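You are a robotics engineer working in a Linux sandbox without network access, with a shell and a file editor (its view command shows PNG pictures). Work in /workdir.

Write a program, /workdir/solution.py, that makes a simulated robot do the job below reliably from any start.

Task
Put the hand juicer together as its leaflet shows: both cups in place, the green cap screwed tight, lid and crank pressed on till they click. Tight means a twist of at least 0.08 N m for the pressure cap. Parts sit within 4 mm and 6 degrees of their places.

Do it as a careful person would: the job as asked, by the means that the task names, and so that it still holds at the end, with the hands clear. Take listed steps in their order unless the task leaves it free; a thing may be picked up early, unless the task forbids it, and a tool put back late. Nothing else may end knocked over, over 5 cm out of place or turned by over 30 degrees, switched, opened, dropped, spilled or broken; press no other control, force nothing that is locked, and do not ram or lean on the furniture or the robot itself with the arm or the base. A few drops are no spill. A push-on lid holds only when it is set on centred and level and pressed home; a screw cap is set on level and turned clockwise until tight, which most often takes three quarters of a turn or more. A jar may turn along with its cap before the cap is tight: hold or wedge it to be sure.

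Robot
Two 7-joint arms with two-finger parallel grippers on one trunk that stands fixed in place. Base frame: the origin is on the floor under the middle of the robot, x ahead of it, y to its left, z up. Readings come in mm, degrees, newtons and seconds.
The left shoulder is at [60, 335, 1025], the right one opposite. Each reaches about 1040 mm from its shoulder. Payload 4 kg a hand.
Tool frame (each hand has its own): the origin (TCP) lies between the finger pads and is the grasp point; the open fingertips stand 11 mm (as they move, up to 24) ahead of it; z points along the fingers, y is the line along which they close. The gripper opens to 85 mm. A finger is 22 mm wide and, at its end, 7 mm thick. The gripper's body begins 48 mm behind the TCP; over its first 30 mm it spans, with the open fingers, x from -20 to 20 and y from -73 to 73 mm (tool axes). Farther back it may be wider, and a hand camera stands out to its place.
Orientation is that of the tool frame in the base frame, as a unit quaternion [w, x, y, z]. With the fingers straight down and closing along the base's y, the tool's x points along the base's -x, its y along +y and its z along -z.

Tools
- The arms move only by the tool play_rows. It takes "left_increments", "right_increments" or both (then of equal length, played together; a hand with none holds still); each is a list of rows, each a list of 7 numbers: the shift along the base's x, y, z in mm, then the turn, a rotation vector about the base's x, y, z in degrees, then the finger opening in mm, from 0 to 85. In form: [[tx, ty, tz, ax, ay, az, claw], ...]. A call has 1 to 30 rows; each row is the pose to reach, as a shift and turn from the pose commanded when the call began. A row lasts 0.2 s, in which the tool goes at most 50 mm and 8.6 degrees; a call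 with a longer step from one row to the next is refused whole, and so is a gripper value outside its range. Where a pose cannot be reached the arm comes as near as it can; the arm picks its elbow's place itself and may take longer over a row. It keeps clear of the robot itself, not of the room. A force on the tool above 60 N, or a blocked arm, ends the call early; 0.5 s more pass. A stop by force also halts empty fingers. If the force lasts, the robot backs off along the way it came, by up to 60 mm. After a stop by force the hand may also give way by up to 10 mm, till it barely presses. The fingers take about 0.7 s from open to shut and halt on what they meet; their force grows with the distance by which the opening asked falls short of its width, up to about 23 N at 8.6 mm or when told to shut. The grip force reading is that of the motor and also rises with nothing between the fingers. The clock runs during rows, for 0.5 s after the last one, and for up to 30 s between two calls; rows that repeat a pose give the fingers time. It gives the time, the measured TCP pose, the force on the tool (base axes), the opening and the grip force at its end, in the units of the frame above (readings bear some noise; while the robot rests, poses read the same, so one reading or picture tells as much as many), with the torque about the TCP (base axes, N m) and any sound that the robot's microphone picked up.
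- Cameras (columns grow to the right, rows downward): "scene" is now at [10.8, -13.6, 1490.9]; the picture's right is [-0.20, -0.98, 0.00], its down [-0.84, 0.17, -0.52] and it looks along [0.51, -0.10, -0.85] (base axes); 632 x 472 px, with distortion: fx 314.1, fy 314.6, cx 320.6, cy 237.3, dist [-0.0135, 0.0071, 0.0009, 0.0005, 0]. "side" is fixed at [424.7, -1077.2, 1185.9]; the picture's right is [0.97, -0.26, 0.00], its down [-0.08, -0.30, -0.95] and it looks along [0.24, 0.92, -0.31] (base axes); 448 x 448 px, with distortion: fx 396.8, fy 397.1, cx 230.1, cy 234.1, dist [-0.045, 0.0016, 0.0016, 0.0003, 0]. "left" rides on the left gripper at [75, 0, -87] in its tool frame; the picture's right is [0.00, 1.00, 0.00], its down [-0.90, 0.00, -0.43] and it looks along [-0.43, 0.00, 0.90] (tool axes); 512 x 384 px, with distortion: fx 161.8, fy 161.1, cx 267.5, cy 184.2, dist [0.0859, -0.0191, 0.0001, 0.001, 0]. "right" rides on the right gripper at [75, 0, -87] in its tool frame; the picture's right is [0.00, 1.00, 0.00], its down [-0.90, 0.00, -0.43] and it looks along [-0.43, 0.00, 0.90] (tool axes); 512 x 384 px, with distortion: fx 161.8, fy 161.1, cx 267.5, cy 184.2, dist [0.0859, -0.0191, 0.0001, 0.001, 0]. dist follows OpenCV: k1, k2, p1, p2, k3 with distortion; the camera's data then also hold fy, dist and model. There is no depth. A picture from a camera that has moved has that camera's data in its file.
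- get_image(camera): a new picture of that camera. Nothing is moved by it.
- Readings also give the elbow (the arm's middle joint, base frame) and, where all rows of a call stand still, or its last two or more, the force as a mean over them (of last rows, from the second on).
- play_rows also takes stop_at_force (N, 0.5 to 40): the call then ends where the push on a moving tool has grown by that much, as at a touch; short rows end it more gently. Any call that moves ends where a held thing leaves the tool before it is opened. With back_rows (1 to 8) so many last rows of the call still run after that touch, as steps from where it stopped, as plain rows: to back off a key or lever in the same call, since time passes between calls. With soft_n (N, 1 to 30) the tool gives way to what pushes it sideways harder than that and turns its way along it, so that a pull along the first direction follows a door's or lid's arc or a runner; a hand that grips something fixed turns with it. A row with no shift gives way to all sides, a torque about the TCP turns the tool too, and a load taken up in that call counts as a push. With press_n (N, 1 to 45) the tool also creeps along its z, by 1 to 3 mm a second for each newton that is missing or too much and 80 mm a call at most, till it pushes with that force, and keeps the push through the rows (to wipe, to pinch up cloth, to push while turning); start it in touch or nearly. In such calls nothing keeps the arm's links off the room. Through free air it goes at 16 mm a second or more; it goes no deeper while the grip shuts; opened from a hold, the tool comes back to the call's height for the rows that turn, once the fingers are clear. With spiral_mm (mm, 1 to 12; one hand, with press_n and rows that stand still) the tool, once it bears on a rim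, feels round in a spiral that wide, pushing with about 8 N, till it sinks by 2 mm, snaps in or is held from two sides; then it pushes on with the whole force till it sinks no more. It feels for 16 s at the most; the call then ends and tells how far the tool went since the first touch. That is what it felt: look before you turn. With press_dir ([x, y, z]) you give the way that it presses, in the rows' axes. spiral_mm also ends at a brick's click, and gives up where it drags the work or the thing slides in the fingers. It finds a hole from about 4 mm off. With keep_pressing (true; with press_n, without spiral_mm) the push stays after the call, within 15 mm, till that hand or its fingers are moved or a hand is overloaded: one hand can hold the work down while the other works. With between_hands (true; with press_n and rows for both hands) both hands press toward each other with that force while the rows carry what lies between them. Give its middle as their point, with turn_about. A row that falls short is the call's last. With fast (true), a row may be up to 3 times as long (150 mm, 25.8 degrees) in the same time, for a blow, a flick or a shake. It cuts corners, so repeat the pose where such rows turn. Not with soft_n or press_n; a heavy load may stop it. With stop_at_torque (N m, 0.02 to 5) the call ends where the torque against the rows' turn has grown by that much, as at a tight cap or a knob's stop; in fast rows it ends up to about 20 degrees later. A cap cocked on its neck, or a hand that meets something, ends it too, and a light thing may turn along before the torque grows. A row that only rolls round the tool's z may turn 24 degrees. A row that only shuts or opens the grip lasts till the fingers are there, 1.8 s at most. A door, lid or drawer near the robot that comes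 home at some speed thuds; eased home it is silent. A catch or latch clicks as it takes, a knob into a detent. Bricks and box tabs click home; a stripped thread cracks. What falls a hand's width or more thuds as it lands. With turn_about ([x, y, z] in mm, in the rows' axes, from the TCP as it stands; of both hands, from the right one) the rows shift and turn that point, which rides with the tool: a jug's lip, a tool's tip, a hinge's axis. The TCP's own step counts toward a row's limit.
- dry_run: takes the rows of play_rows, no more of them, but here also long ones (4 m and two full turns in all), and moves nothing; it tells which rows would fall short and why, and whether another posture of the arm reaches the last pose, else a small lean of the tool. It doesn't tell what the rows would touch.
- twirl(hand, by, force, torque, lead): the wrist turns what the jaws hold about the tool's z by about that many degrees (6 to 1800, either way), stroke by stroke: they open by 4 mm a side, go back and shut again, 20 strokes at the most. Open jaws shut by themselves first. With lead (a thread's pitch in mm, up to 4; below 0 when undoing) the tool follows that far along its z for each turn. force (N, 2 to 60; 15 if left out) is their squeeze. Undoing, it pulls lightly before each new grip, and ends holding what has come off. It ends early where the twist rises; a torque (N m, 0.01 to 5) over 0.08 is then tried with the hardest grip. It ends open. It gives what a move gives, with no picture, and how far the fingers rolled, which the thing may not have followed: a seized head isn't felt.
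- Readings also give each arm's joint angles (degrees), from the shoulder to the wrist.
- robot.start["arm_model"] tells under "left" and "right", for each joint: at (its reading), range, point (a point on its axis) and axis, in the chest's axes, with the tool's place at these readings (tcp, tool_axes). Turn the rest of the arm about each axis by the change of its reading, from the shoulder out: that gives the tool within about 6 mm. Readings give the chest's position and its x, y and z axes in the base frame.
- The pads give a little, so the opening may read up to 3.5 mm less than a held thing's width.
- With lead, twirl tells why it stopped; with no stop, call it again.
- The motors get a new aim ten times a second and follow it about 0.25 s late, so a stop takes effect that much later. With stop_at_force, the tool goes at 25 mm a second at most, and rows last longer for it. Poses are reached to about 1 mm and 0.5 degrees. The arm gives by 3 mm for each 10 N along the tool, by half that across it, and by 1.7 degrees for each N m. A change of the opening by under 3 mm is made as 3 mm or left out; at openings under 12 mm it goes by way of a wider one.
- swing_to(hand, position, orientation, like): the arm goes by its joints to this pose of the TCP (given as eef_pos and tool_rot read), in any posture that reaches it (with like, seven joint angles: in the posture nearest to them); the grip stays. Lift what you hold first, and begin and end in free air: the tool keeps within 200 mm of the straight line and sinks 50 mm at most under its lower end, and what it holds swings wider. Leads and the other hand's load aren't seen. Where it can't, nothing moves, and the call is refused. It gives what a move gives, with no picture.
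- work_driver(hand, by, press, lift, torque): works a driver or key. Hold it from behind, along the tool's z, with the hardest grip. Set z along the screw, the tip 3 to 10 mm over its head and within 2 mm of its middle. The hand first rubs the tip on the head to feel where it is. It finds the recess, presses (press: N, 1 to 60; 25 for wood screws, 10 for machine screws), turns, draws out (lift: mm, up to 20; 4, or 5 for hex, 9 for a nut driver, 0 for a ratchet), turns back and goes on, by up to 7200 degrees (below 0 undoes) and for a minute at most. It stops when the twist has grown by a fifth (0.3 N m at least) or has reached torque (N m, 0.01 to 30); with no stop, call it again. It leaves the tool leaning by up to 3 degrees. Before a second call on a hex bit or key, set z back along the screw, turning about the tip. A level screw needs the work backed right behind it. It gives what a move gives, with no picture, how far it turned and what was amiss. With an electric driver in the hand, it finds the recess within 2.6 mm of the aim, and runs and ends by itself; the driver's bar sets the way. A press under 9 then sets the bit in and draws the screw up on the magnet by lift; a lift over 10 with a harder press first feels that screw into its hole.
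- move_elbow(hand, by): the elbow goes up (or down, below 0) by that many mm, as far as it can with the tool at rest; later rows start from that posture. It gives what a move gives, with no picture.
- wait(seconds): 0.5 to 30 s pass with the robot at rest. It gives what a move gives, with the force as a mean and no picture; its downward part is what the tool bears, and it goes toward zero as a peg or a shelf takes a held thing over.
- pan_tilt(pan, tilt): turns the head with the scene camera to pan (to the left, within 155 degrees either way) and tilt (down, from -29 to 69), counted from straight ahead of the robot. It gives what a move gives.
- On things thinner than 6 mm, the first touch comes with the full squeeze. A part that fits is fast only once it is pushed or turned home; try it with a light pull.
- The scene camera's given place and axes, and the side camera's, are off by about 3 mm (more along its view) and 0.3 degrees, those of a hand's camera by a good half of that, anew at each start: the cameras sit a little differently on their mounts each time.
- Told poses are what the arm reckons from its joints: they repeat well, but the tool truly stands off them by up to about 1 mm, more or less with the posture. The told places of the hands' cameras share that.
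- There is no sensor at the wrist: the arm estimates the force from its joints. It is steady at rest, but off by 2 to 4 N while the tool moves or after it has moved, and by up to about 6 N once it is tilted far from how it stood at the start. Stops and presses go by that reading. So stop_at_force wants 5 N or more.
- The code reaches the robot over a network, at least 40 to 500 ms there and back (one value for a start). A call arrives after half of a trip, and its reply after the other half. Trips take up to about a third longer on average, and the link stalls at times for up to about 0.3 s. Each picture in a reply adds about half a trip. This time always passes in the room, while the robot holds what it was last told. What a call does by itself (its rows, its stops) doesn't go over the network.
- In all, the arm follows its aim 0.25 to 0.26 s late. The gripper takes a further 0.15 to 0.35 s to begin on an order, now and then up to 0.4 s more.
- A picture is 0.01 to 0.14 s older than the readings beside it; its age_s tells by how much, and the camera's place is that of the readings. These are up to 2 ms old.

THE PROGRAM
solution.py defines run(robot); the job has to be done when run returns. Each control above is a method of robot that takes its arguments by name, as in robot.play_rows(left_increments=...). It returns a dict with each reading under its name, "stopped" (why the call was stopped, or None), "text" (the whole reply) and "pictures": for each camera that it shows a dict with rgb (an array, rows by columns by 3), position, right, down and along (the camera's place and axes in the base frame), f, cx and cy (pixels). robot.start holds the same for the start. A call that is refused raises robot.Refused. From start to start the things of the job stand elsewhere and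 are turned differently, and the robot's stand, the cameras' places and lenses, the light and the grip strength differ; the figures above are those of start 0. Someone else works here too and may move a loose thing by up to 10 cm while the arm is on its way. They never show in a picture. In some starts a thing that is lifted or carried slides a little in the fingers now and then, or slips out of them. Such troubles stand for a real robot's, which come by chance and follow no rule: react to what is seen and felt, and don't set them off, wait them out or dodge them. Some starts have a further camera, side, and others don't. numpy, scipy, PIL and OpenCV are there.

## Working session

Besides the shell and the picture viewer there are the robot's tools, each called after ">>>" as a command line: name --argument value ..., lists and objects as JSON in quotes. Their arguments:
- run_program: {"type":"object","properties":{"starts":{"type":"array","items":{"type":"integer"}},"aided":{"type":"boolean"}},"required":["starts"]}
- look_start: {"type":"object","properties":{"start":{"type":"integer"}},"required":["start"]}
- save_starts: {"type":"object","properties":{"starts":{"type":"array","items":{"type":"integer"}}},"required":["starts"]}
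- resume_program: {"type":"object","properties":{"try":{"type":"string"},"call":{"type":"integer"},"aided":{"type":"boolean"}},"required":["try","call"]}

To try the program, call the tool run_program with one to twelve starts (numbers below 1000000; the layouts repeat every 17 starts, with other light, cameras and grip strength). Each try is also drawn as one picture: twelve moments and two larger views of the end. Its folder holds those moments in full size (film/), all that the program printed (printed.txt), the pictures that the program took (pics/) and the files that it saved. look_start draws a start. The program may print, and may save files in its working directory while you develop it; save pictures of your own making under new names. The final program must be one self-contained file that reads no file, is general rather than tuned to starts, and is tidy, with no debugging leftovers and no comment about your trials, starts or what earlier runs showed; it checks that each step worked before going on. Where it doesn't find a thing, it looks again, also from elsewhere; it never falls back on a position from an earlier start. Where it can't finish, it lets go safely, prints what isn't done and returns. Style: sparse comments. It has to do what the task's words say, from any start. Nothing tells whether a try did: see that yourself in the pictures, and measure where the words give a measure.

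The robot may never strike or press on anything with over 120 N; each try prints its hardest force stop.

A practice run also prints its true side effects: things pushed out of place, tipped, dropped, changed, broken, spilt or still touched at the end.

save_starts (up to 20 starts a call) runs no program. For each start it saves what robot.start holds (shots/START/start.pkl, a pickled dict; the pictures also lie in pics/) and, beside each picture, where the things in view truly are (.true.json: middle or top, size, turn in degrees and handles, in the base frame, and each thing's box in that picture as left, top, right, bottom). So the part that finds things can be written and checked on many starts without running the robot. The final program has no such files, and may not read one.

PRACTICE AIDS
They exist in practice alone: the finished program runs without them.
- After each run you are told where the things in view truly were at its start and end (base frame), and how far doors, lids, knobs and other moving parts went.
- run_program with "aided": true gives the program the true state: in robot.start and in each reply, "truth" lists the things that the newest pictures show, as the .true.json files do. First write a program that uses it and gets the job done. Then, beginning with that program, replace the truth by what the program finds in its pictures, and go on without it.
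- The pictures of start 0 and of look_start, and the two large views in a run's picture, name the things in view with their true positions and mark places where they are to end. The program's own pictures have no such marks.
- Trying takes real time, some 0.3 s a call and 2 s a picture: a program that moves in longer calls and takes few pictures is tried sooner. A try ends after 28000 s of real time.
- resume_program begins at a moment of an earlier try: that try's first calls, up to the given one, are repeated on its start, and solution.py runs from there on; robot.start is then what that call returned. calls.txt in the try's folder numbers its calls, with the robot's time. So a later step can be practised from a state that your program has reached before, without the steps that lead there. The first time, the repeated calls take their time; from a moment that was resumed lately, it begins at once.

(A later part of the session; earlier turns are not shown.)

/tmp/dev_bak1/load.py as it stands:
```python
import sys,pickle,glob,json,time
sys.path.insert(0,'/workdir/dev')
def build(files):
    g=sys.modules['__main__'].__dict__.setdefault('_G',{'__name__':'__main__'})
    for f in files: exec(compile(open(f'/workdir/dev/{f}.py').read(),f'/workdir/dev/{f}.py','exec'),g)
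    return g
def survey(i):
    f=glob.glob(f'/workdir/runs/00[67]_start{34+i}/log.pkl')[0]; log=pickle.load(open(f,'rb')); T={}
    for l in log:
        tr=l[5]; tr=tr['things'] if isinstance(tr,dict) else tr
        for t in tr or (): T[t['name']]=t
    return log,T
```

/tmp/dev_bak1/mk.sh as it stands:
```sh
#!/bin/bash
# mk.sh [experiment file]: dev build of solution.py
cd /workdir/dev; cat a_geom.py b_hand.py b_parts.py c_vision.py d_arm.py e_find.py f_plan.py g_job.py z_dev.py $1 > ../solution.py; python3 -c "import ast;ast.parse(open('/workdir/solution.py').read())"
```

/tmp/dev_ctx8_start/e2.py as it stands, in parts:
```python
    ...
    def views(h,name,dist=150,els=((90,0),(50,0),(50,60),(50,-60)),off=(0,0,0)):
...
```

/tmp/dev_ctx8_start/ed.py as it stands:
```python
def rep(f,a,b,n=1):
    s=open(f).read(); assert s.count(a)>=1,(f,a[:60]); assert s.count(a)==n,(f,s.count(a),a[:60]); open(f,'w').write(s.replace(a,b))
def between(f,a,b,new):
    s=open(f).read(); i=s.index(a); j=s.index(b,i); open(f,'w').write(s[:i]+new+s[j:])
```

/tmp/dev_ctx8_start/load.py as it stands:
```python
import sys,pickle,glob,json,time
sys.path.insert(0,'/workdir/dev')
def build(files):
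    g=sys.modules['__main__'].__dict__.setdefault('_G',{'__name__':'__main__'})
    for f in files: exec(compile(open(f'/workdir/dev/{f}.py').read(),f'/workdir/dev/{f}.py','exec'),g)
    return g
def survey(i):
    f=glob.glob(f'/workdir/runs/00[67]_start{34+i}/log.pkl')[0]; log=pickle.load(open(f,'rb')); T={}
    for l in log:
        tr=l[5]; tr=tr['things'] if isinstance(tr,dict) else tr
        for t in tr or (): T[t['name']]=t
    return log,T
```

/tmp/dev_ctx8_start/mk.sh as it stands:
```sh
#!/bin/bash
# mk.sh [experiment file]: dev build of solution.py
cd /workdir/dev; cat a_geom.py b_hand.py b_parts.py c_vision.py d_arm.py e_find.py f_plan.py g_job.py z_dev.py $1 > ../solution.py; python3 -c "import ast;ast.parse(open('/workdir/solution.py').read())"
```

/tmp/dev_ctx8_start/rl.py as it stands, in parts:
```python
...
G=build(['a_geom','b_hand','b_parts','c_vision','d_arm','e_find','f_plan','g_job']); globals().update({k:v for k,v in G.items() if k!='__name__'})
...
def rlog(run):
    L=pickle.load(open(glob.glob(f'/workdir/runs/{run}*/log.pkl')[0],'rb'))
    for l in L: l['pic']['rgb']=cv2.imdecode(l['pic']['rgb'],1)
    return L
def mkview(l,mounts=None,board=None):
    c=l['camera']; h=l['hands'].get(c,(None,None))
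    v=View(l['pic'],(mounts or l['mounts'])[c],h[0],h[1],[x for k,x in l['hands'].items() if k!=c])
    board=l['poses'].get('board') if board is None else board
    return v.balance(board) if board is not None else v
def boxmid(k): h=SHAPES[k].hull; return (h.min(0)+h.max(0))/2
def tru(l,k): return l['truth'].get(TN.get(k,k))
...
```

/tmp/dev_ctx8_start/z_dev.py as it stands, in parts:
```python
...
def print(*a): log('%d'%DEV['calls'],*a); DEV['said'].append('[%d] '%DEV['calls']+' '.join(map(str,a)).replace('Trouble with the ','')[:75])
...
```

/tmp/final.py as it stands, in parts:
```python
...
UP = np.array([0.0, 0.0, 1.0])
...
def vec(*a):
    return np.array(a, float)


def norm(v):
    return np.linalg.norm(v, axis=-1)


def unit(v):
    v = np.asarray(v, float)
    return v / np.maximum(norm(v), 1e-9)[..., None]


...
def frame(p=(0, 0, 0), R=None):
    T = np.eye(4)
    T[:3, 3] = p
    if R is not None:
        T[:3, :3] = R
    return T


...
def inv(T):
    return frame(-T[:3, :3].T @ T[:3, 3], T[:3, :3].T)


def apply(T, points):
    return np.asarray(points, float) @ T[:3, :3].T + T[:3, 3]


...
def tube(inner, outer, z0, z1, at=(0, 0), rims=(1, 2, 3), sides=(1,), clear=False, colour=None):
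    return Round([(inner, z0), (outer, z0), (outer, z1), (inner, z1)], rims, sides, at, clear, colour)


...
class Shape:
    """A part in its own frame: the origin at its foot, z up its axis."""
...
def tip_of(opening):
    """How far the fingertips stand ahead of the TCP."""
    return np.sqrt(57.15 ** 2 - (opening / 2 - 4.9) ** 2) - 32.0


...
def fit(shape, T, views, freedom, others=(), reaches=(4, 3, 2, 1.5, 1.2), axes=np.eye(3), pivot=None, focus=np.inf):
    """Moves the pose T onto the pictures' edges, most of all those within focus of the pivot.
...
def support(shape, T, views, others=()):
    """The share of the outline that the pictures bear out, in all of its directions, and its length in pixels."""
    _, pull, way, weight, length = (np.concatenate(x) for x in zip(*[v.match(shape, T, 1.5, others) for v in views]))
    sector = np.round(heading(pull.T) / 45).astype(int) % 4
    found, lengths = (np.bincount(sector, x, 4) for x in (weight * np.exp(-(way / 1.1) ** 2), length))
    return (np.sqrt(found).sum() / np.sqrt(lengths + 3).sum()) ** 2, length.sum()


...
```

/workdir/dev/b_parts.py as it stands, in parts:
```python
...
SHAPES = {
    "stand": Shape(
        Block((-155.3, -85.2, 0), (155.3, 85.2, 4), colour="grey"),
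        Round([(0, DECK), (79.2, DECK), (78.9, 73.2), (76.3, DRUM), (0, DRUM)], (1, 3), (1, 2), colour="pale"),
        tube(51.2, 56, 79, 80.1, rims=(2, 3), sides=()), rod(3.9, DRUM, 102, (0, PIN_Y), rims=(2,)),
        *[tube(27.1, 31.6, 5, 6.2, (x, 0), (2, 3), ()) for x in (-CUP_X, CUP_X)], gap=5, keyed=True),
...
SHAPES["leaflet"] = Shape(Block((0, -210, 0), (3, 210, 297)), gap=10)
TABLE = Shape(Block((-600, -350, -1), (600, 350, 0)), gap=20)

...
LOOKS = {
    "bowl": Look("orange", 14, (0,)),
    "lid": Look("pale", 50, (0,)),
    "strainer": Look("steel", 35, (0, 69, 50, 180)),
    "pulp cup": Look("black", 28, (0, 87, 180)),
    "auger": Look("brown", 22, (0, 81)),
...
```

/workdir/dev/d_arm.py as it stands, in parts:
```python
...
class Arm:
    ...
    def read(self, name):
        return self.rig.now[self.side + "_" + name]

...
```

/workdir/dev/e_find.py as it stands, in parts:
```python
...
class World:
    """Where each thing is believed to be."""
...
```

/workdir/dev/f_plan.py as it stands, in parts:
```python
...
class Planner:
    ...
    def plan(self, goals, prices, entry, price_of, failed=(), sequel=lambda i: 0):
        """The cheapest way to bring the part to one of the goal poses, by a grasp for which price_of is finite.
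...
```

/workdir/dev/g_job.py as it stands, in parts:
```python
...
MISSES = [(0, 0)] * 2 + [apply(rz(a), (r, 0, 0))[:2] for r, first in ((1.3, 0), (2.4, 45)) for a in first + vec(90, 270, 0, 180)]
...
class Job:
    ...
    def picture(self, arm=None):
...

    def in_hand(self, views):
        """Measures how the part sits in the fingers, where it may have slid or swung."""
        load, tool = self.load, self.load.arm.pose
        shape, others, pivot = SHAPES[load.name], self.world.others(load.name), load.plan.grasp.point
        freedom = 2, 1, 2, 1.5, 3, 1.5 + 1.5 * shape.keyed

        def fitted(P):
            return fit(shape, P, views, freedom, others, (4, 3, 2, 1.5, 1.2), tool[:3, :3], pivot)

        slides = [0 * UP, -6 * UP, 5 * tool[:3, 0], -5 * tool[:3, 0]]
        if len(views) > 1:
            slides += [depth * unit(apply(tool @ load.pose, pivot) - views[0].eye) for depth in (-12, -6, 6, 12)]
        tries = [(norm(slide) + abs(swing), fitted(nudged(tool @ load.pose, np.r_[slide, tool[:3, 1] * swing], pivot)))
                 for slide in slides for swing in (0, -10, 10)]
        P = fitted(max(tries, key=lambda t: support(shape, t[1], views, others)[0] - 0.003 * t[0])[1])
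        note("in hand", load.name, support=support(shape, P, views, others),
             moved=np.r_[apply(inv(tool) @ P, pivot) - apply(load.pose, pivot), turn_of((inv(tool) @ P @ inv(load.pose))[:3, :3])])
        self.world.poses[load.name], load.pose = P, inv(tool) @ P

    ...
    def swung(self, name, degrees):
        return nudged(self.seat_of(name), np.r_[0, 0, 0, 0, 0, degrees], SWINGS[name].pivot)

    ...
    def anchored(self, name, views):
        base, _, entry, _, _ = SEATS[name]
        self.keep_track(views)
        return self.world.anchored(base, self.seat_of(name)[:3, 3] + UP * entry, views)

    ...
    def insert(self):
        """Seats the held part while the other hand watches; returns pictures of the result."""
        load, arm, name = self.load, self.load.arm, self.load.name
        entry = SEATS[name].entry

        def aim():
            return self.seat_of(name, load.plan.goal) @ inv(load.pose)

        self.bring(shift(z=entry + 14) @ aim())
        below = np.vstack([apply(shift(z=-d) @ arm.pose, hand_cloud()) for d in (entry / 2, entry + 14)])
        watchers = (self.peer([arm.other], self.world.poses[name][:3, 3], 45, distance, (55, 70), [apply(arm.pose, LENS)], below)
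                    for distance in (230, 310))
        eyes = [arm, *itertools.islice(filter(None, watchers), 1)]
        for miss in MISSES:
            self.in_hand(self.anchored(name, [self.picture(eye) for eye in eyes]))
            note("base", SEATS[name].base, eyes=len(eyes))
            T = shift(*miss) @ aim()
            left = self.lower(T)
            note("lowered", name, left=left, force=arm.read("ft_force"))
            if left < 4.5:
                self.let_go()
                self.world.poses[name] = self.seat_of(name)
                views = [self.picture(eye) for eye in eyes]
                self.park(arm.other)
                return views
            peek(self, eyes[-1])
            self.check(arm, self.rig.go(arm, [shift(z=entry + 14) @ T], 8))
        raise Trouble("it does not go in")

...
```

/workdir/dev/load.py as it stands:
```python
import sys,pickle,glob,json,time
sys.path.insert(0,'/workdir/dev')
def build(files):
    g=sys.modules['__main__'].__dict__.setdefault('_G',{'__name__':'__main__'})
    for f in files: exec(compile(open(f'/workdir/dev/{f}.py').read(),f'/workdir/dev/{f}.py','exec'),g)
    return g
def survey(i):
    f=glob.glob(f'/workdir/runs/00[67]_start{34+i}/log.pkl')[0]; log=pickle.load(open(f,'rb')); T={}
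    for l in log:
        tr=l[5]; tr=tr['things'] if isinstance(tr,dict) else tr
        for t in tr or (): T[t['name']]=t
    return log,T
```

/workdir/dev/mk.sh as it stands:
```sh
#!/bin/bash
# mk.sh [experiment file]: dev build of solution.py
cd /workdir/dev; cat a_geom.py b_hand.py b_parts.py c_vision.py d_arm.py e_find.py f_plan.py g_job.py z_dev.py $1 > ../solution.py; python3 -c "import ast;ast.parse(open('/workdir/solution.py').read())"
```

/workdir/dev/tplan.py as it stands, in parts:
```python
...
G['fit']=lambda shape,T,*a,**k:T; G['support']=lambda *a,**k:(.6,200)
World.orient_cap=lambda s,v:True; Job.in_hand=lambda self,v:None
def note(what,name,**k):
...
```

View /workdir/pics/s.png

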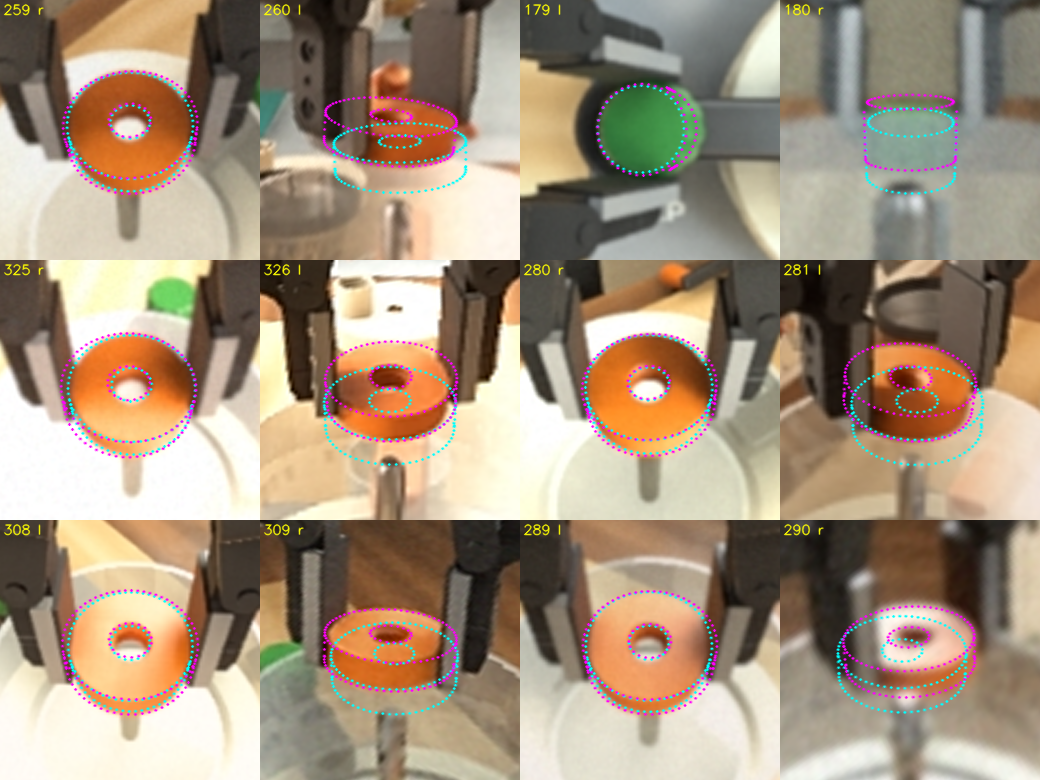

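```bash
cd /workdir/dev; cat > t.py <<'E'
from rl import *
import re
def one(d):
    run=d.split('/')[-1]; L=rlog(run); out={}
    txt=open(d+'/notes.txt').read()
    for kind,pat in (('held',r'^(\d+) \S+ in hand seal'),('free',r'^(\d+) \S+ pregrasp seal')):
        c=re.findall(pat,txt,re.M)
        if not c: continue
        l=[l for l in L if l['call']==int(c[0])][0]; t=tru(l,'seal')
        if t['tilt']>5: continue
        v=mkview(l); T0=frame(vec(*t['centre'][:2],np.mean(t['foot_top_z'])-4.5)); ot=[(SHAPES[n],T) for n,T in l['poses'].items() if n!='seal']
        for r,h in ((20,6.3),(19.6,6.3),(19.3,6.3),(19,6.3),(19.3,6.0)):
            sh=Shape(tube(h,r,0,9,colour='orange'),gap=2); T=T0
            for _ in range(3): T=fit(sh,T,[v],(4,4,4,3,3,0),ot,(3,2,1.5,1.2))
            out[kind,r,h]=((T[:3,3]-T0[:3,3])@unit(T0[:3,3]-v.eye),support(sh,T,[v],ot)[0],norm(T0[:3,3]-v.eye))
    return out
from multiprocessing import Pool
R=Pool(2).map(one,sorted(glob.glob('/workdir/runs/04[134]*')),1)
for k in sorted({k for r in R for k in r}):
    a=np.array([r[k] for r in R if k in r]); print(k,len(a),np.median(a,0).round(2),a.std(0).round(2))
E
timeout 570 python3 t.py
```

```text
('free', 19, 6.3) 33 [ -7.74   0.77 174.91] [0.89 0.06 2.34]
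('free', 19.3, 6.0) 33 [ -5.52   0.77 174.91] [0.98 0.05 2.34]
('free', 19.3, 6.3) 33 [ -5.38   0.78 174.91] [0.94 0.06 2.34]
('free', 19.6, 6.3) 33 [ -3.13   0.78 174.91] [1.   0.06 2.34]
('free', 20, 6.3) 33 [  0.47   0.77 174.91] [1.16 0.06 2.34]
('held', 19, 6.3) 33 [ -0.74   0.67 135.88] [1.02 0.08 2.11]
('held', 19.3, 6.0) 33 [  0.81   0.62 135.88] [1.09 0.07 2.11]
('held', 19.3, 6.3) 33 [  0.86   0.67 135.88] [1.03 0.08 2.11]
('held', 19.6, 6.3) 33 [  2.5    0.64 135.88] [1.03 0.07 2.11]
('held', 20, 6.3) 33 [  4.2    0.63 135.88] [1.08 0.07 2.11]
```

```bash
cd /workdir/dev; cat > t.py <<'E'
from ed import *
rep('b_parts.py','TABLE = Shape(','SQUEEZED = {"seal": Shape(tube(6.3, 19.1, 0, 9, colour="orange"), gap=2)}\nTABLE = Shape(')
rep('g_job.py','''    def in_hand(self, views):
        """Measures how the part sits in the fingers, where it may have slid or swung."""
        load, tool = self.load, self.load.arm.pose
        shape, others, pivot = SHAPES[load.name], self.world.others(load.name), load.plan.grasp.point
''','''    def in_hand(self, views, depths=()):
        """Measures how the part sits in the fingers, where it may have slid or swung.

        depths are further shifts to try along the first line of sight.
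        """
        load, tool = self.load, self.load.arm.pose
        shape, others, pivot = SQUEEZED.get(load.name, SHAPES[load.name]), self.world.others(load.name), load.plan.grasp.point
''')
rep('g_job.py','''        slides = [0 * UP, -6 * UP, 5 * tool[:3, 0], -5 * tool[:3, 0]]
        if len(views) > 1:
            slides += [depth * unit(apply(tool @ load.pose, pivot) - views[0].eye) for depth in (-12, -6, 6, 12)]
''','''        sight = unit(apply(tool @ load.pose, pivot) - views[0].eye)
        slides = 0 * UP, -6 * UP, 5 * tool[:3, 0], -5 * tool[:3, 0], *(depth * sight for depth in depths)
''')
rep('g_job.py','''        for miss in MISSES:
            self.in_hand(self.anchored(name, [self.picture(eye) for eye in eyes]))
''','''        for attempt, miss in enumerate(MISSES):
            depths = (-12, -6, 6, 12) if attempt and len(eyes) > 1 else ()
            self.in_hand(self.anchored(name, [self.picture(eye) for eye in eyes]), depths)
''')
rep('tplan.py','Job.in_hand=lambda self,v:None','Job.in_hand=lambda self,*v:None')
E
python3 t.py; cat > thand2.py <<'E'
"""replays the in-hand fits of aided runs: first the single view after the pick, then the pair of views over the seat"""
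from rl import *
import re,types
G['note']=lambda *a,**k:None
def one(d):
    run=d.split('/')[-1]; L=rlog(run); out=[]; by={l['call']:l for l in L}
    txt=open(d+'/notes.txt').read(); pose=None
    for m in re.finditer(r'^(\d+) \S+ (gripped|in hand) ([a-z ]+):.*\n(\d+ \S+ base .*eyes=2)?',txt,re.M):
        c,what,name,two=int(m[1]),m[2],m[3],m[4]
        if what=='gripped': pose=None; n=0; continue
        ls=[by[c-1],by[c]] if two else [by[c]]
        tool,o=ls[0]['hands'][ls[0]['camera']]; W=World(); W.poses=dict(ls[-1]['poses'])
        if pose is None: pose=inv(tool)@W.poses[name]; pv=apply(inv(pose),(0,0,tip_of(o)-6))
        job=Job.__new__(Job); job.world=W
        job.load=types.SimpleNamespace(name=name,pose=pose,arm=types.SimpleNamespace(pose=tool),plan=types.SimpleNamespace(grasp=types.SimpleNamespace(point=pv)))
        V=[mkview(l) for l in ls]; job.in_hand(V,(-12,-6,6,12) if two and n else ()); pose=job.load.pose; n+=bool(two)
        t=tru(ls[-1],name); e=apply(W.poses[name],boxmid(name))-t['centre']
        if t['call']>=c-1: out.append((run[-3:],c,name,len(ls),round(float(norm(e)),1),round(float(e@unit(t['centre']-V[0].eye)),1)))
    return out
if __name__=='__main__':
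    from multiprocessing import Pool
    R=sum(Pool(2).map(one,sorted(sum((glob.glob('/workdir/runs/%s*'%a) for a in sys.argv[1:]),[])),1),[])
    print([r for r in R if r[4]>(3 if r[3]==2 else 5)])
    for n in LOOKS:
        for k in (1,2):
            a=np.array([r[4:] for r in R if r[2]==n and r[3]==k]); print(n,k,len(a),'err %.1f max %.1f bias %.1f'%(a[:,0].mean(),a[:,0].max(),np.median(a[:,1])),end=' | ')
        print()
E
timeout 570 python3 thand2.py 043 044 037_start155 041_start204 041_start211 038_start170
```

```text
[('170', 173, 'cap', 1, 5.7, -5.7), ('204', 461, 'auger', 2, 6.0, 5.8), ('217', 371, 'auger', 1, 9.3, -3.8), ('233', 376, 'strainer', 2, 4.0, -3.0), ('234', 332, 'auger', 1, 5.1, 5.0), ('234', 340, 'auger', 2, 6.4, 6.0), ('235', 650, 'crank', 1, 5.1, 5.0), ('239', 499, 'crank', 1, 8.9, -8.8), ('241', 99, 'juice cup', 1, 8.4, 8.1), ('241', 104, 'juice cup', 1, 5.2, 5.0), ('241', 378, 'strainer', 1, 6.0, 5.4), ('241', 382, 'strainer', 1, 5.5, 5.1)]
bowl 1 29 err 0.8 max 1.5 bias -0.2 | bowl 2 28 err 1.0 max 1.8 bias -0.5 | 
lid 1 33 err 1.2 max 1.9 bias 0.8 | lid 2 28 err 1.0 max 1.9 bias 0.6 | 
strainer 1 45 err 1.6 max 6.0 bias 0.5 | strainer 2 30 err 1.3 max 4.0 bias 0.6 | 
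pulp cup 1 36 err 1.3 max 2.7 bias 0.8 | pulp cup 2 28 err 1.0 max 2.5 bias 0.1 | 
auger 1 28 err 2.0 max 9.3 bias 1.0 | auger 2 28 err 1.5 max 6.4 bias 0.6 | 
seal 1 28 err 1.1 max 2.6 bias -0.4 | seal 2 41 err 1.1 max 2.6 bias -0.3 | 
pusher 1 28 err 1.6 max 3.4 bias 1.0 | pusher 2 28 err 0.7 max 1.8 bias -0.1 | 
crank 1 97 err 1.6 max 8.9 bias -0.1 | crank 2 28 err 1.1 max 2.5 bias 0.1 | 
cap 1 42 err 1.7 max 5.7 bias 1.0 | cap 2 28 err 1.0 max 2.2 bias 0.2 | 
juice cup 1 38 err 1.3 max 8.4 bias 0.6 | juice cup 2 29 err 0.8 max 1.9 bias 0.3 | 
```

```bash
cd /workdir/dev; timeout 300 python3 tplan.py 9 15 | cut -c1-300; ./mk.sh
```

```text
9: pul:l(0, 0) 0.1, in[150 -90] 0.08, jui:r(0, 0) 0.0, in[ 60 -30] 0.12, bow:l(0, 0) 0.5, cap:l(0, 0) 0.1, in[120 -90] 0.06, sea:r(0, 0) 0.4, in[90 90] 0.13, str:r(0, 0) 1.2, aug:r(0, 0) 0.1, in[90 90] 0.06, lid:r(0, 8) 1.4, press0, pus:r(0, 8) 1.8, cra:r(0, 0) 0.2, press0 | 478s sim, 18s cpu
15: pul:l(0, 0) 0.0, in[30 90] 0.27, jui:r(0, 0) 0.0, bow:l(0, 0) 0.0, cap:l(0, -8) 0.8, in[210  90] 0.03, sea:l(0, 0) 0.0, str:r(0, 0) 1.2, aug:r(0, 0) 0.2, in[150 -30] 0.06, lid:r(0, -8) 1.9, press0, pus:l(0, 0) 1.2, in[  90 -120] 0.12, cra:l(1, 90)>[616. 281.] 11.8, cra:l(1, -45)>[591. 285.] 2.4,
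```

>>> run_program --starts '[250,251,252,253,254,255,256,257,258,259,260,261]' --aided true

```text
start 250: the program ran to its end; ended at 906 s after 570 calls; force stops 0; side effects: none; picture: runs/045_start250/film.png
truly, at the start (base frame, mm): juicer stand middle [681.0, -8.0, 804.0], turned -90.0 degrees; juice cup middle [519.0, -185.0, 784.0], turned -67.0 degrees; juicer bowl middle [690.0, 390.0, 792.0], turned -72.0 degrees; seal ring middle [498.0, 126.0, 756.0], turned -3.0 degrees; auger middle [510.0, -300.0, 823.0], turned -148.0 degrees; strainer middle [670.0, -229.0, 788.0], turned 81.0 degrees; pulp cup middle [540.0, 191.0, 784.0], turned -90.0 degrees; pusher middle [668.0, 196.0, 773.0], turned -76.0 degrees; juicer lid middle [692.0, -387.0, 779.0], turned -43.0 degrees; crank middle [479.0, -76.0, 759.0], turned -161.0 degrees; pressure cap middle [803.0, -38.0, 761.0], turned -14.0 degrees; juicer board middle [661.0, -8.0, 748.0], turned -90.0 degrees
truly, at the end (base frame, mm): juicer stand middle [681.0, -8.0, 804.0], turned -90.0 degrees; juice cup middle [682.0, -126.0, 790.0], turned -81.0 degrees; juicer bowl middle [691.0, -9.0, 872.0], turned -89.0 degrees; seal ring middle [682.0, -9.0, 841.0], turned 114.0 degrees; auger middle [681.0, -9.0, 921.0], turned 168.0 degrees; strainer middle [681.0, -8.0, 882.0], turned 126.0 degrees; pulp cup middle [681.0, 110.0, 790.0], turned -29.0 degrees; pusher middle [717.0, -9.0, 947.0], turned 31.0 degrees; juicer lid middle [681.0, -9.0, 927.0], turned -89.0 degrees; crank middle [648.0, -9.0, 995.0], turned -91.0 degrees; pressure cap middle [680.0, 95.0, 865.0], turned 92.0 degrees; kitchen cloth middle [688.0, -711.0, 763.0], its own corners [[656.0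, -807.0, 746.0], [730.0, -779.0, 741.0], [699.0, -630.0, 741.0], [580.0, -682.0, 741.0]], 24% lying open
done 10;

start 251: the program ran to its end; ended at 893 s after 558 calls; force stops 0; side effects: none; picture: runs/045_start251/film.png
truly, at the start (base frame, mm): juicer stand middle [665.0, -21.0, 804.0], turned 92.0 degrees; juice cup middle [432.0, -236.0, 784.0], turned 108.0 degrees; juicer bowl middle [536.0, 362.0, 792.0], turned -162.0 degrees; seal ring middle [416.0, 113.0, 756.0], turned -89.0 degrees; auger middle [515.0, -58.0, 823.0], turned -49.0 degrees; strainer middle [629.0, -291.0, 788.0], turned -3.0 degrees; pulp cup middle [583.0, 203.0, 784.0], turned -46.0 degrees; pusher middle [377.0, 183.0, 773.0], turned 48.0 degrees; juicer lid middle [563.0, -435.0, 775.0], turned -3.0 degrees; crank middle [518.0, -174.0, 765.0], turned -57.0 degrees; pressure cap middle [505.0, 228.0, 761.0], turned -96.0 degrees; juicer board middle [537.0, 4.0, 748.0], turned -89.0 degrees
truly, at the end (base frame, mm): juicer stand middle [665.0, -21.0, 804.0], turned 92.0 degrees; juice cup middle [661.0, 98.0, 790.0], turned 96.0 degrees; juicer bowl middle [655.0, -21.0, 872.0], turned 92.0 degrees; seal ring middle [665.0, -20.0, 841.0], turned 29.0 degrees; auger middle [665.0, -20.0, 921.0], turned -109.0 degrees; strainer middle [665.0, -21.0, 882.0], turned 118.0 degrees; pulp cup middle [669.0, -139.0, 790.0], turned -29.0 degrees; pusher middle [630.0, -21.0, 947.0], turned 178.0 degrees; juicer lid middle [665.0, -20.0, 927.0], turned 92.0 degrees; crank middle [698.0, -20.0, 995.0], turned 90.0 degrees; pressure cap middle [668.0, -124.0, 865.0], turned 121.0 degrees; kitchen cloth middle [587.0, -761.0, 763.0], its own corners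 [[556.0, -857.0, 746.0], [629.0, -829.0, 741.0], [599.0, -681.0, 741.0], [480.0, -732.0, 741.0]], 24% lying open
done 10; [111] bowl: it slipped out of the fingers.

start 252: the program ran to its end; ended at 1000 s after 650 calls; force stops 0; side effects: none; picture: runs/045_start252/film.png
truly, at the start (base frame, mm): juicer stand middle [619.0, 19.0, 804.0], turned -87.0 degrees; juice cup middle [494.0, -175.0, 784.0], turned 10.0 degrees; juicer bowl middle [527.0, 362.0, 792.0], turned -156.0 degrees; seal ring middle [576.0, -183.0, 756.0], turned 11.0 degrees; auger middle [477.0, -331.0, 823.0], turned -176.0 degrees; strainer middle [732.0, -237.0, 788.0], turned 75.0 degrees; pulp cup middle [817.0, 229.0, 767.0], turned -83.0 degrees; pusher middle [485.0, 110.0, 773.0], turned 76.0 degrees; juicer lid middle [634.0, -389.0, 779.0], turned 99.0 degrees; crank middle [460.0, 56.0, 763.0], turned -162.0 degrees; pressure cap middle [783.0, 66.0, 755.0], turned -77.0 degrees; juicer board middle [599.0, 18.0, 748.0], turned -87.0 degrees
truly, at the end (base frame, mm): juicer stand middle [619.0, 19.0, 804.0], turned -87.0 degrees; juice cup middle [626.0, -98.0, 790.0], turned -2.0 degrees; juicer bowl middle [628.0, 20.0, 872.0], turned -87.0 degrees; seal ring middle [618.0, 19.0, 841.0], turned 59.0 degrees; auger middle [618.0, 19.0, 921.0], turned 158.0 degrees; strainer middle [617.0, 19.0, 882.0], turned 94.0 degrees; pulp cup middle [612.0, 138.0, 790.0], turned -126.0 degrees; pusher middle [653.0, 20.0, 947.0], turned -163.0 degrees; juicer lid middle [618.0, 19.0, 927.0], turned -88.0 degrees; crank middle [585.0, 17.0, 995.0], turned -86.0 degrees; pressure cap middle [612.0, 123.0, 865.0], turned -9.0 degrees; kitchen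 cloth middle [638.0, -761.0, 763.0], its own corners [[606.0, -857.0, 746.0], [680.0, -829.0, 741.0], [649.0, -680.0, 741.0], [530.0, -732.0, 741.0]], 24% lying open
done 10;

start 253: the program ran to its end; ended at 915 s after 569 calls; force stops 0; side effects: none; picture: runs/045_start253/film.png
truly, at the start (base frame, mm): juicer stand middle [549.0, 12.0, 804.0], turned -89.0 degrees; juice cup middle [498.0, -201.0, 784.0], turned 102.0 degrees; juicer bowl middle [479.0, 340.0, 792.0], turned -165.0 degrees; seal ring middle [505.0, 200.0, 756.0], turned 94.0 degrees; auger middle [399.0, -191.0, 823.0], turned 118.0 degrees; strainer middle [660.0, -306.0, 788.0], turned -89.0 degrees; pulp cup middle [400.0, -3.0, 784.0], turned 15.0 degrees; pusher middle [401.0, -80.0, 773.0], turned -98.0 degrees; juicer lid middle [504.0, -342.0, 779.0], turned 144.0 degrees; crank middle [677.0, 3.0, 765.0], turned 146.0 degrees; pressure cap middle [380.0, 171.0, 761.0], turned 88.0 degrees; juicer board middle [529.0, 11.0, 748.0], turned -89.0 degrees
truly, at the end (base frame, mm): juicer stand middle [549.0, 12.0, 804.0], turned -89.0 degrees; juice cup middle [552.0, -107.0, 790.0], turned -79.0 degrees; juicer bowl middle [560.0, 13.0, 872.0], turned -89.0 degrees; seal ring middle [550.0, 12.0, 841.0], turned 49.0 degrees; auger middle [550.0, 12.0, 921.0], turned 119.0 degrees; strainer middle [550.0, 13.0, 882.0], turned 46.0 degrees; pulp cup middle [546.0, 130.0, 790.0], turned 106.0 degrees; pusher middle [585.0, 13.0, 949.0], turned -80.0 degrees; juicer lid middle [550.0, 12.0, 928.0], turned -88.0 degrees; crank middle [517.0, 12.0, 995.0], turned -89.0 degrees; pressure cap middle [548.0, 116.0, 865.0], turned 0.0 degrees; kitchen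 cloth middle [588.0, -661.0, 763.0], its own corners [[556.0, -757.0, 746.0], [629.0, -729.0, 741.0], [599.0, -580.0, 741.0], [480.0, -632.0, 741.0]], 24% lying open
done 10;

start 254: the program ran to its end; ended at 934 s after 586 calls; force stops 0; side effects: none; picture: runs/045_start254/film.png
truly, at the start (base frame, mm): juicer stand middle [611.0, 114.0, 804.0], turned -89.0 degrees; juice cup middle [462.0, -47.0, 784.0], turned 61.0 degrees; juicer bowl middle [549.0, 506.0, 792.0], turned -139.0 degrees; seal ring middle [463.0, 180.0, 756.0], turned 65.0 degrees; auger middle [552.0, -104.0, 823.0], turned 15.0 degrees; strainer middle [738.0, -138.0, 788.0], turned -132.0 degrees; pulp cup middle [440.0, 313.0, 784.0], turned -16.0 degrees; pusher middle [470.0, -251.0, 773.0], turned 36.0 degrees; juicer lid middle [615.0, -318.0, 776.0], turned -175.0 degrees; crank middle [549.0, 310.0, 765.0], turned -142.0 degrees; pressure cap middle [733.0, 315.0, 761.0], turned 154.0 degrees; juicer board middle [591.0, 114.0, 748.0], turned -89.0 degrees
truly, at the end (base frame, mm): juicer stand middle [611.0, 114.0, 804.0], turned -89.0 degrees; juice cup middle [612.0, -4.0, 790.0], turned 151.0 degrees; juicer bowl middle [620.0, 113.0, 872.0], turned -89.0 degrees; seal ring middle [611.0, 113.0, 841.0], turned -132.0 degrees; auger middle [610.0, 113.0, 921.0], turned 30.0 degrees; strainer middle [611.0, 113.0, 882.0], turned -42.0 degrees; pulp cup middle [609.0, 232.0, 790.0], turned 44.0 degrees; pusher middle [646.0, 114.0, 947.0], turned 142.0 degrees; juicer lid middle [610.0, 113.0, 927.0], turned -88.0 degrees; crank middle [577.0, 114.0, 995.0], turned -91.0 degrees; pressure cap middle [609.0, 217.0, 865.0], turned -35.0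 degrees; kitchen cloth middle [638.0, -661.0, 763.0], its own corners [[606.0, -757.0, 746.0], [679.0, -729.0, 741.0], [649.0, -580.0, 741.0], [530.0, -632.0, 741.0]], 24% lying open
done 10; [479] crank: it slipped out of the fingers. [509] crank: it slipped out of the fingers.

start 255: the program ran to its end; ended at 1135 s after 690 calls; force stops 0; side effects: none; picture: runs/045_start255/film.png
truly, at the start (base frame, mm): juicer stand middle [650.0, -95.0, 804.0], turned -91.0 degrees; juice cup middle [546.0, -334.0, 784.0], turned -165.0 degrees; juicer bowl middle [745.0, 275.0, 792.0], turned -17.0 degrees; seal ring middle [512.0, -7.0, 756.0], turned -4.0 degrees; auger middle [486.0, -424.0, 823.0], turned -156.0 degrees; strainer middle [825.0, -376.0, 781.0], turned 1.0 degrees; pulp cup middle [487.0, 117.0, 784.0], turned -12.0 degrees; pusher middle [477.0, -260.0, 773.0], turned 78.0 degrees; juicer lid middle [649.0, -480.0, 779.0], turned -80.0 degrees; crank middle [483.0, -103.0, 764.0], turned 121.0 degrees; pressure cap middle [796.0, 55.0, 761.0], turned 175.0 degrees; juicer board middle [630.0, -94.0, 748.0], turned -91.0 degrees
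truly, at the end (base frame, mm): juicer stand middle [650.0, -95.0, 804.0], turned -91.0 degrees; juice cup middle [648.0, -212.0, 790.0], turned -166.0 degrees; juicer bowl middle [660.0, -93.0, 872.0], turned -92.0 degrees; seal ring middle [650.0, -93.0, 841.0], turned -95.0 degrees; auger middle [650.0, -93.0, 921.0], turned -52.0 degrees; strainer middle [650.0, -93.0, 882.0], turned -125.0 degrees; pulp cup middle [655.0, 23.0, 790.0], turned 64.0 degrees; pusher middle [686.0, -94.0, 949.0], turned -29.0 degrees; juicer lid middle [650.0, -93.0, 928.0], turned -93.0 degrees; crank middle [617.0, -92.0, 995.0], turned -91.0 degrees; pressure cap middle [654.0, 11.0, 865.0], turned 97.0 degrees
done 10; [304] strainer: it slipped out of the fingers. [332] strainer: it slipped out of the fingers. [457] lid: it slipped out of the fingers. [487] lid: it slipped out of the fingers.

start 256: the program ran to its end; ended at 1065 s after 653 calls; force stops 0; side effects: none; picture: runs/045_start256/film.png
truly, at the start (base frame, mm): juicer stand middle [660.0, -59.0, 804.0], turned -94.0 degrees; juice cup middle [768.0, -346.0, 784.0], turned 63.0 degrees; juicer bowl middle [617.0, 344.0, 792.0], turned -84.0 degrees; seal ring middle [679.0, 151.0, 756.0], turned 122.0 degrees; auger middle [488.0, -138.0, 823.0], turned -75.0 degrees; strainer middle [830.0, -259.0, 775.0], turned 50.0 degrees; pulp cup middle [518.0, 116.0, 784.0], turned 90.0 degrees; pusher middle [579.0, -264.0, 773.0], turned -136.0 degrees; juicer lid middle [580.0, -385.0, 779.0], turned 107.0 degrees; crank middle [489.0, -42.0, 764.0], turned 18.0 degrees; pressure cap middle [800.0, 53.0, 761.0], turned 60.0 degrees; juicer board middle [640.0, -58.0, 748.0],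 turned -94.0 degrees
truly, at the end (base frame, mm): juicer stand middle [660.0, -59.0, 804.0], turned -94.0 degrees; juice cup middle [653.0, -177.0, 790.0], turned 150.0 degrees; juicer bowl middle [670.0, -59.0, 872.0], turned -94.0 degrees; seal ring middle [661.0, -58.0, 841.0], turned -157.0 degrees; auger middle [660.0, -59.0, 921.0], turned 40.0 degrees; strainer middle [661.0, -59.0, 882.0], turned -79.0 degrees; pulp cup middle [667.0, 59.0, 790.0], turned 161.0 degrees; pusher middle [695.0, -62.0, 949.0], turned 161.0 degrees; juicer lid middle [660.0, -59.0, 928.0], turned -95.0 degrees; crank middle [627.0, -57.0, 995.0], turned -93.0 degrees; pressure cap middle [668.0, 45.0, 865.0], turned -19.0 degrees
done 10; [395] auger: it slipped out of the fingers. [426] auger: it slipped out of the fingers.

start 257: the program ran to its end; ended at 908 s after 559 calls; force stops 0; side effects: none; picture: runs/045_start257/film.png
truly, at the start (base frame, mm): juicer stand middle [617.0, -75.0, 804.0], turned -91.0 degrees; juice cup middle [570.0, -409.0, 784.0], turned -82.0 degrees; juicer bowl middle [517.0, 289.0, 792.0], turned -94.0 degrees; seal ring middle [470.0, 104.0, 756.0], turned -142.0 degrees; auger middle [431.0, -403.0, 823.0], turned 48.0 degrees; strainer middle [687.0, -297.0, 788.0], turned -91.0 degrees; pulp cup middle [474.0, -110.0, 784.0], turned -90.0 degrees; pusher middle [738.0, -117.0, 773.0], turned 102.0 degrees; juicer lid middle [702.0, -438.0, 779.0], turned -96.0 degrees; crank middle [631.0, 111.0, 765.0], turned 48.0 degrees; pressure cap middle [755.0, 171.0, 761.0], turned -122.0 degrees; juicer board middle [597.0, -74.0, 748.0], turned -91.0 degrees
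truly, at the end (base frame, mm): juicer stand middle [617.0, -75.0, 804.0], turned -91.0 degrees; juice cup middle [614.0, -193.0, 790.0], turned -69.0 degrees; juicer bowl middle [627.0, -75.0, 872.0], turned -91.0 degrees; seal ring middle [616.0, -75.0, 841.0], turned -178.0 degrees; auger middle [616.0, -74.0, 921.0], turned 59.0 degrees; strainer middle [616.0, -74.0, 882.0], turned -25.0 degrees; pulp cup middle [620.0, 44.0, 790.0], turned 13.0 degrees; pusher middle [652.0, -76.0, 947.0], turned 175.0 degrees; juicer lid middle [617.0, -75.0, 927.0], turned -92.0 degrees; crank middle [583.0, -74.0, 995.0], turned -91.0 degrees; pressure cap middle [618.0, 29.0, 865.0], turned 163.0 degrees; kitchen cloth middle [638.0, -711.0, 763.0], its own corners [[606.0, -807.0, 746.0], [680.0, -779.0, 741.0], [649.0, -630.0, 741.0], [530.0, -682.0, 741.0]], 24% lying open
done 10; [294] strainer: it slipped out of the fingers.

start 258: the program ran to its end; ended at 1575 s after 758 calls; force stops 0; side effects: none; picture: runs/045_start258/film.png
truly, at the start (base frame, mm): juicer stand middle [494.0, -13.0, 804.0], turned -90.0 degrees; juice cup middle [708.0, -153.0, 767.0], turned 105.0 degrees; juicer bowl middle [498.0, 339.0, 792.0], turned -170.0 degrees; seal ring middle [665.0, -77.0, 744.0], turned 115.0 degrees; auger middle [492.0, -234.0, 823.0], turned 161.0 degrees; strainer middle [707.0, -286.0, 775.0], turned -109.0 degrees; pulp cup middle [313.0, 196.0, 784.0], turned -157.0 degrees; pusher middle [353.0, -72.0, 773.0], turned 121.0 degrees; juicer lid middle [430.0, -432.0, 778.0], turned -132.0 degrees; crank middle [349.0, 60.0, 765.0], turned -64.0 degrees; pressure cap middle [661.0, 158.0, 755.0], turned -93.0 degrees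; juicer board middle [474.0, -13.0, 748.0], turned -90.0 degrees; juicer leaflet middle [853.0, -239.0, 873.0], turned -89.0 degrees
truly, at the end (base frame, mm): juicer stand middle [494.0, -13.0, 804.0], turned -90.0 degrees; juice cup middle [493.0, -130.0, 790.0], turned 99.0 degrees; juicer bowl middle [504.0, -11.0, 872.0], turned -91.0 degrees; seal ring middle [494.0, -10.0, 842.0], turned 123.0 degrees; auger middle [456.0, -31.0, 946.0], turned -72.0 degrees; strainer middle [489.0, -9.0, 884.0], turned -179.0 degrees; pulp cup middle [493.0, 104.0, 790.0], turned 128.0 degrees; pusher middle [353.0, -72.0, 773.0], turned 121.0 degrees; juicer lid middle [430.0, -432.0, 778.0], turned -132.0 degrees; crank middle [349.0, 60.0, 765.0], turned -64.0 degrees; pressure cap middle [496.0, 94.0, 865.0], turned 75.0 degrees; kitchen cloth middle [538.0, -761.0, 763.0], its own corners [[506.0, -857.0, 746.0], [580.0, -829.0, 741.0], [549.0, -680.0, 741.0], [430.0, -732.0, 741.0]], 24% lying open
done 6; [78] juice cup: the right arm was stopped: stopped in row 15 (right hand): the h [81] juice cup: it slipped out of the fingers. [461] auger: it slipped out of the fingers. [571] auger: it is not to be found. [667] auger: it is not to be found. [757] auger: it is not to be found.

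start 259: the program ran to its end; ended at 1041 s after 571 calls; force stops 0; side effects: none; picture: runs/045_start259/film.png
truly, at the start (base frame, mm): juicer stand middle [509.0, 94.0, 804.0], turned -91.0 degrees; juice cup middle [330.0, -91.0, 784.0], turned 81.0 degrees; juicer bowl middle [556.0, 502.0, 792.0], turned 3.0 degrees; seal ring middle [377.0, -5.0, 756.0], turned -1.0 degrees; auger middle [412.0, -158.0, 823.0], turned 8.0 degrees; strainer middle [704.0, -171.0, 775.0], turned 57.0 degrees; pulp cup middle [426.0, 302.0, 784.0], turned -107.0 degrees; pusher middle [651.0, 144.0, 773.0], turned -59.0 degrees; juicer lid middle [536.0, -277.0, 779.0], turned 162.0 degrees; crank middle [660.0, 47.0, 758.0], turned -21.0 degrees; pressure cap middle [563.0, 361.0, 761.0], turned -47.0 degrees; juicer board middle [489.0, 94.0, 748.0], turned -91.0 degrees
truly, at the end (base frame, mm): juicer stand middle [509.0, 94.0, 804.0], turned -91.0 degrees; juice cup middle [506.0, -22.0, 790.0], turned -12.0 degrees; juicer bowl middle [519.0, 94.0, 872.0], turned -91.0 degrees; seal ring middle [510.0, 94.0, 841.0], turned 24.0 degrees; auger middle [510.0, 94.0, 921.0], turned 124.0 degrees; strainer middle [510.0, 94.0, 882.0], turned -165.0 degrees; pulp cup middle [512.0, 213.0, 790.0], turned -49.0 degrees; pusher middle [545.0, 94.0, 949.0], turned 17.0 degrees; juicer lid middle [509.0, 94.0, 928.0], turned -90.0 degrees; crank middle [477.0, 94.0, 995.0], turned -90.0 degrees; pressure cap middle [511.0, 198.0, 865.0], turned -46.0 degrees; kitchen cloth middle [537.0, -661.0, 763.0], its own corners [[506.0, -757.0, 746.0], [579.0, -729.0, 741.0], [549.0, -581.0, 741.0], [430.0, -632.0, 741.0]], 24% lying open
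done 10;

start 260: the program ran to its end; ended at 865 s after 531 calls; force stops 0; side effects: none; picture: runs/045_start260/film.png
truly, at the start (base frame, mm): juicer stand middle [644.0, -48.0, 804.0], turned -90.0 degrees; juice cup middle [610.0, -263.0, 784.0], turned -141.0 degrees; juicer bowl middle [639.0, 285.0, 792.0], turned 6.0 degrees; seal ring middle [474.0, 68.0, 756.0], turned 147.0 degrees; auger middle [500.0, -297.0, 823.0], turned -70.0 degrees; strainer middle [757.0, -287.0, 788.0], turned 6.0 degrees; pulp cup middle [502.0, 151.0, 784.0], turned -90.0 degrees; pusher middle [501.0, -198.0, 773.0], turned -94.0 degrees; juicer lid middle [627.0, -386.0, 779.0], turned -90.0 degrees; crank middle [499.0, -47.0, 765.0], turned 131.0 degrees; pressure cap middle [631.0, 168.0, 761.0], turned 122.0 degrees; juicer board middle [624.0, -48.0, 748.0], turned -90.0 degrees
truly, at the end (base frame, mm): juicer stand middle [644.0, -48.0, 804.0], turned -90.0 degrees; juice cup middle [645.0, -166.0, 790.0], turned -140.0 degrees; juicer bowl middle [653.0, -49.0, 872.0], turned -89.0 degrees; seal ring middle [644.0, -49.0, 841.0], turned 162.0 degrees; auger middle [643.0, -49.0, 921.0], turned 20.0 degrees; strainer middle [643.0, -49.0, 882.0], turned 22.0 degrees; pulp cup middle [643.0, 71.0, 790.0], turned -15.0 degrees; pusher middle [679.0, -49.0, 947.0], turned 160.0 degrees; juicer lid middle [643.0, -49.0, 927.0], turned -90.0 degrees; crank middle [610.0, -49.0, 995.0], turned -90.0 degrees; pressure cap middle [642.0, 55.0, 865.0], turned 137.0 degrees
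done 10;

start 261: the program ran to its end; ended at 1019 s after 548 calls; force stops 0; side effects: none; picture: runs/045_start261/film.png
truly, at the start (base frame, mm): juicer stand middle [514.0, 95.0, 804.0], turned -88.0 degrees; juice cup middle [472.0, -116.0, 784.0], turned 4.0 degrees; juicer bowl middle [451.0, 479.0, 792.0], turned 57.0 degrees; seal ring middle [320.0, 208.0, 754.0], turned -156.0 degrees; auger middle [344.0, -25.0, 823.0], turned 147.0 degrees; strainer middle [659.0, -141.0, 788.0], turned -77.0 degrees; pulp cup middle [649.0, 330.0, 784.0], turned -73.0 degrees; pusher middle [376.0, -271.0, 773.0], turned -78.0 degrees; juicer lid middle [487.0, -310.0, 779.0], turned -83.0 degrees; crank middle [356.0, 272.0, 765.0], turned 41.0 degrees; pressure cap middle [531.0, 282.0, 761.0], turned -10.0 degrees; juicer board middle [495.0, 95.0, 748.0], turned -88.0 degrees
truly, at the end (base frame, mm): juicer stand middle [514.0, 95.0, 804.0], turned -88.0 degrees; juice cup middle [519.0, -23.0, 790.0], turned 126.0 degrees; juicer bowl middle [524.0, 97.0, 872.0], turned -88.0 degrees; seal ring middle [514.0, 96.0, 841.0], turned 138.0 degrees; auger middle [514.0, 96.0, 921.0], turned -78.0 degrees; strainer middle [513.0, 96.0, 882.0], turned 0.0 degrees; pulp cup middle [510.0, 213.0, 790.0], turned -56.0 degrees; pusher middle [548.0, 99.0, 949.0], turned 151.0 degrees; juicer lid middle [514.0, 96.0, 928.0], turned -87.0 degrees; crank middle [481.0, 94.0, 995.0], turned -87.0 degrees; pressure cap middle [510.0, 200.0, 865.0], turned -19.0 degrees; kitchen cloth middle [537.0, -661.0, 763.0], its own corners [[506.0, -757.0, 746.0], [579.0, -729.0, 741.0], [549.0, -581.0, 741.0], [430.0, -632.0, 741.0]], 24% lying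 open
done 10; [277] seal: the right arm cannot get there.
```

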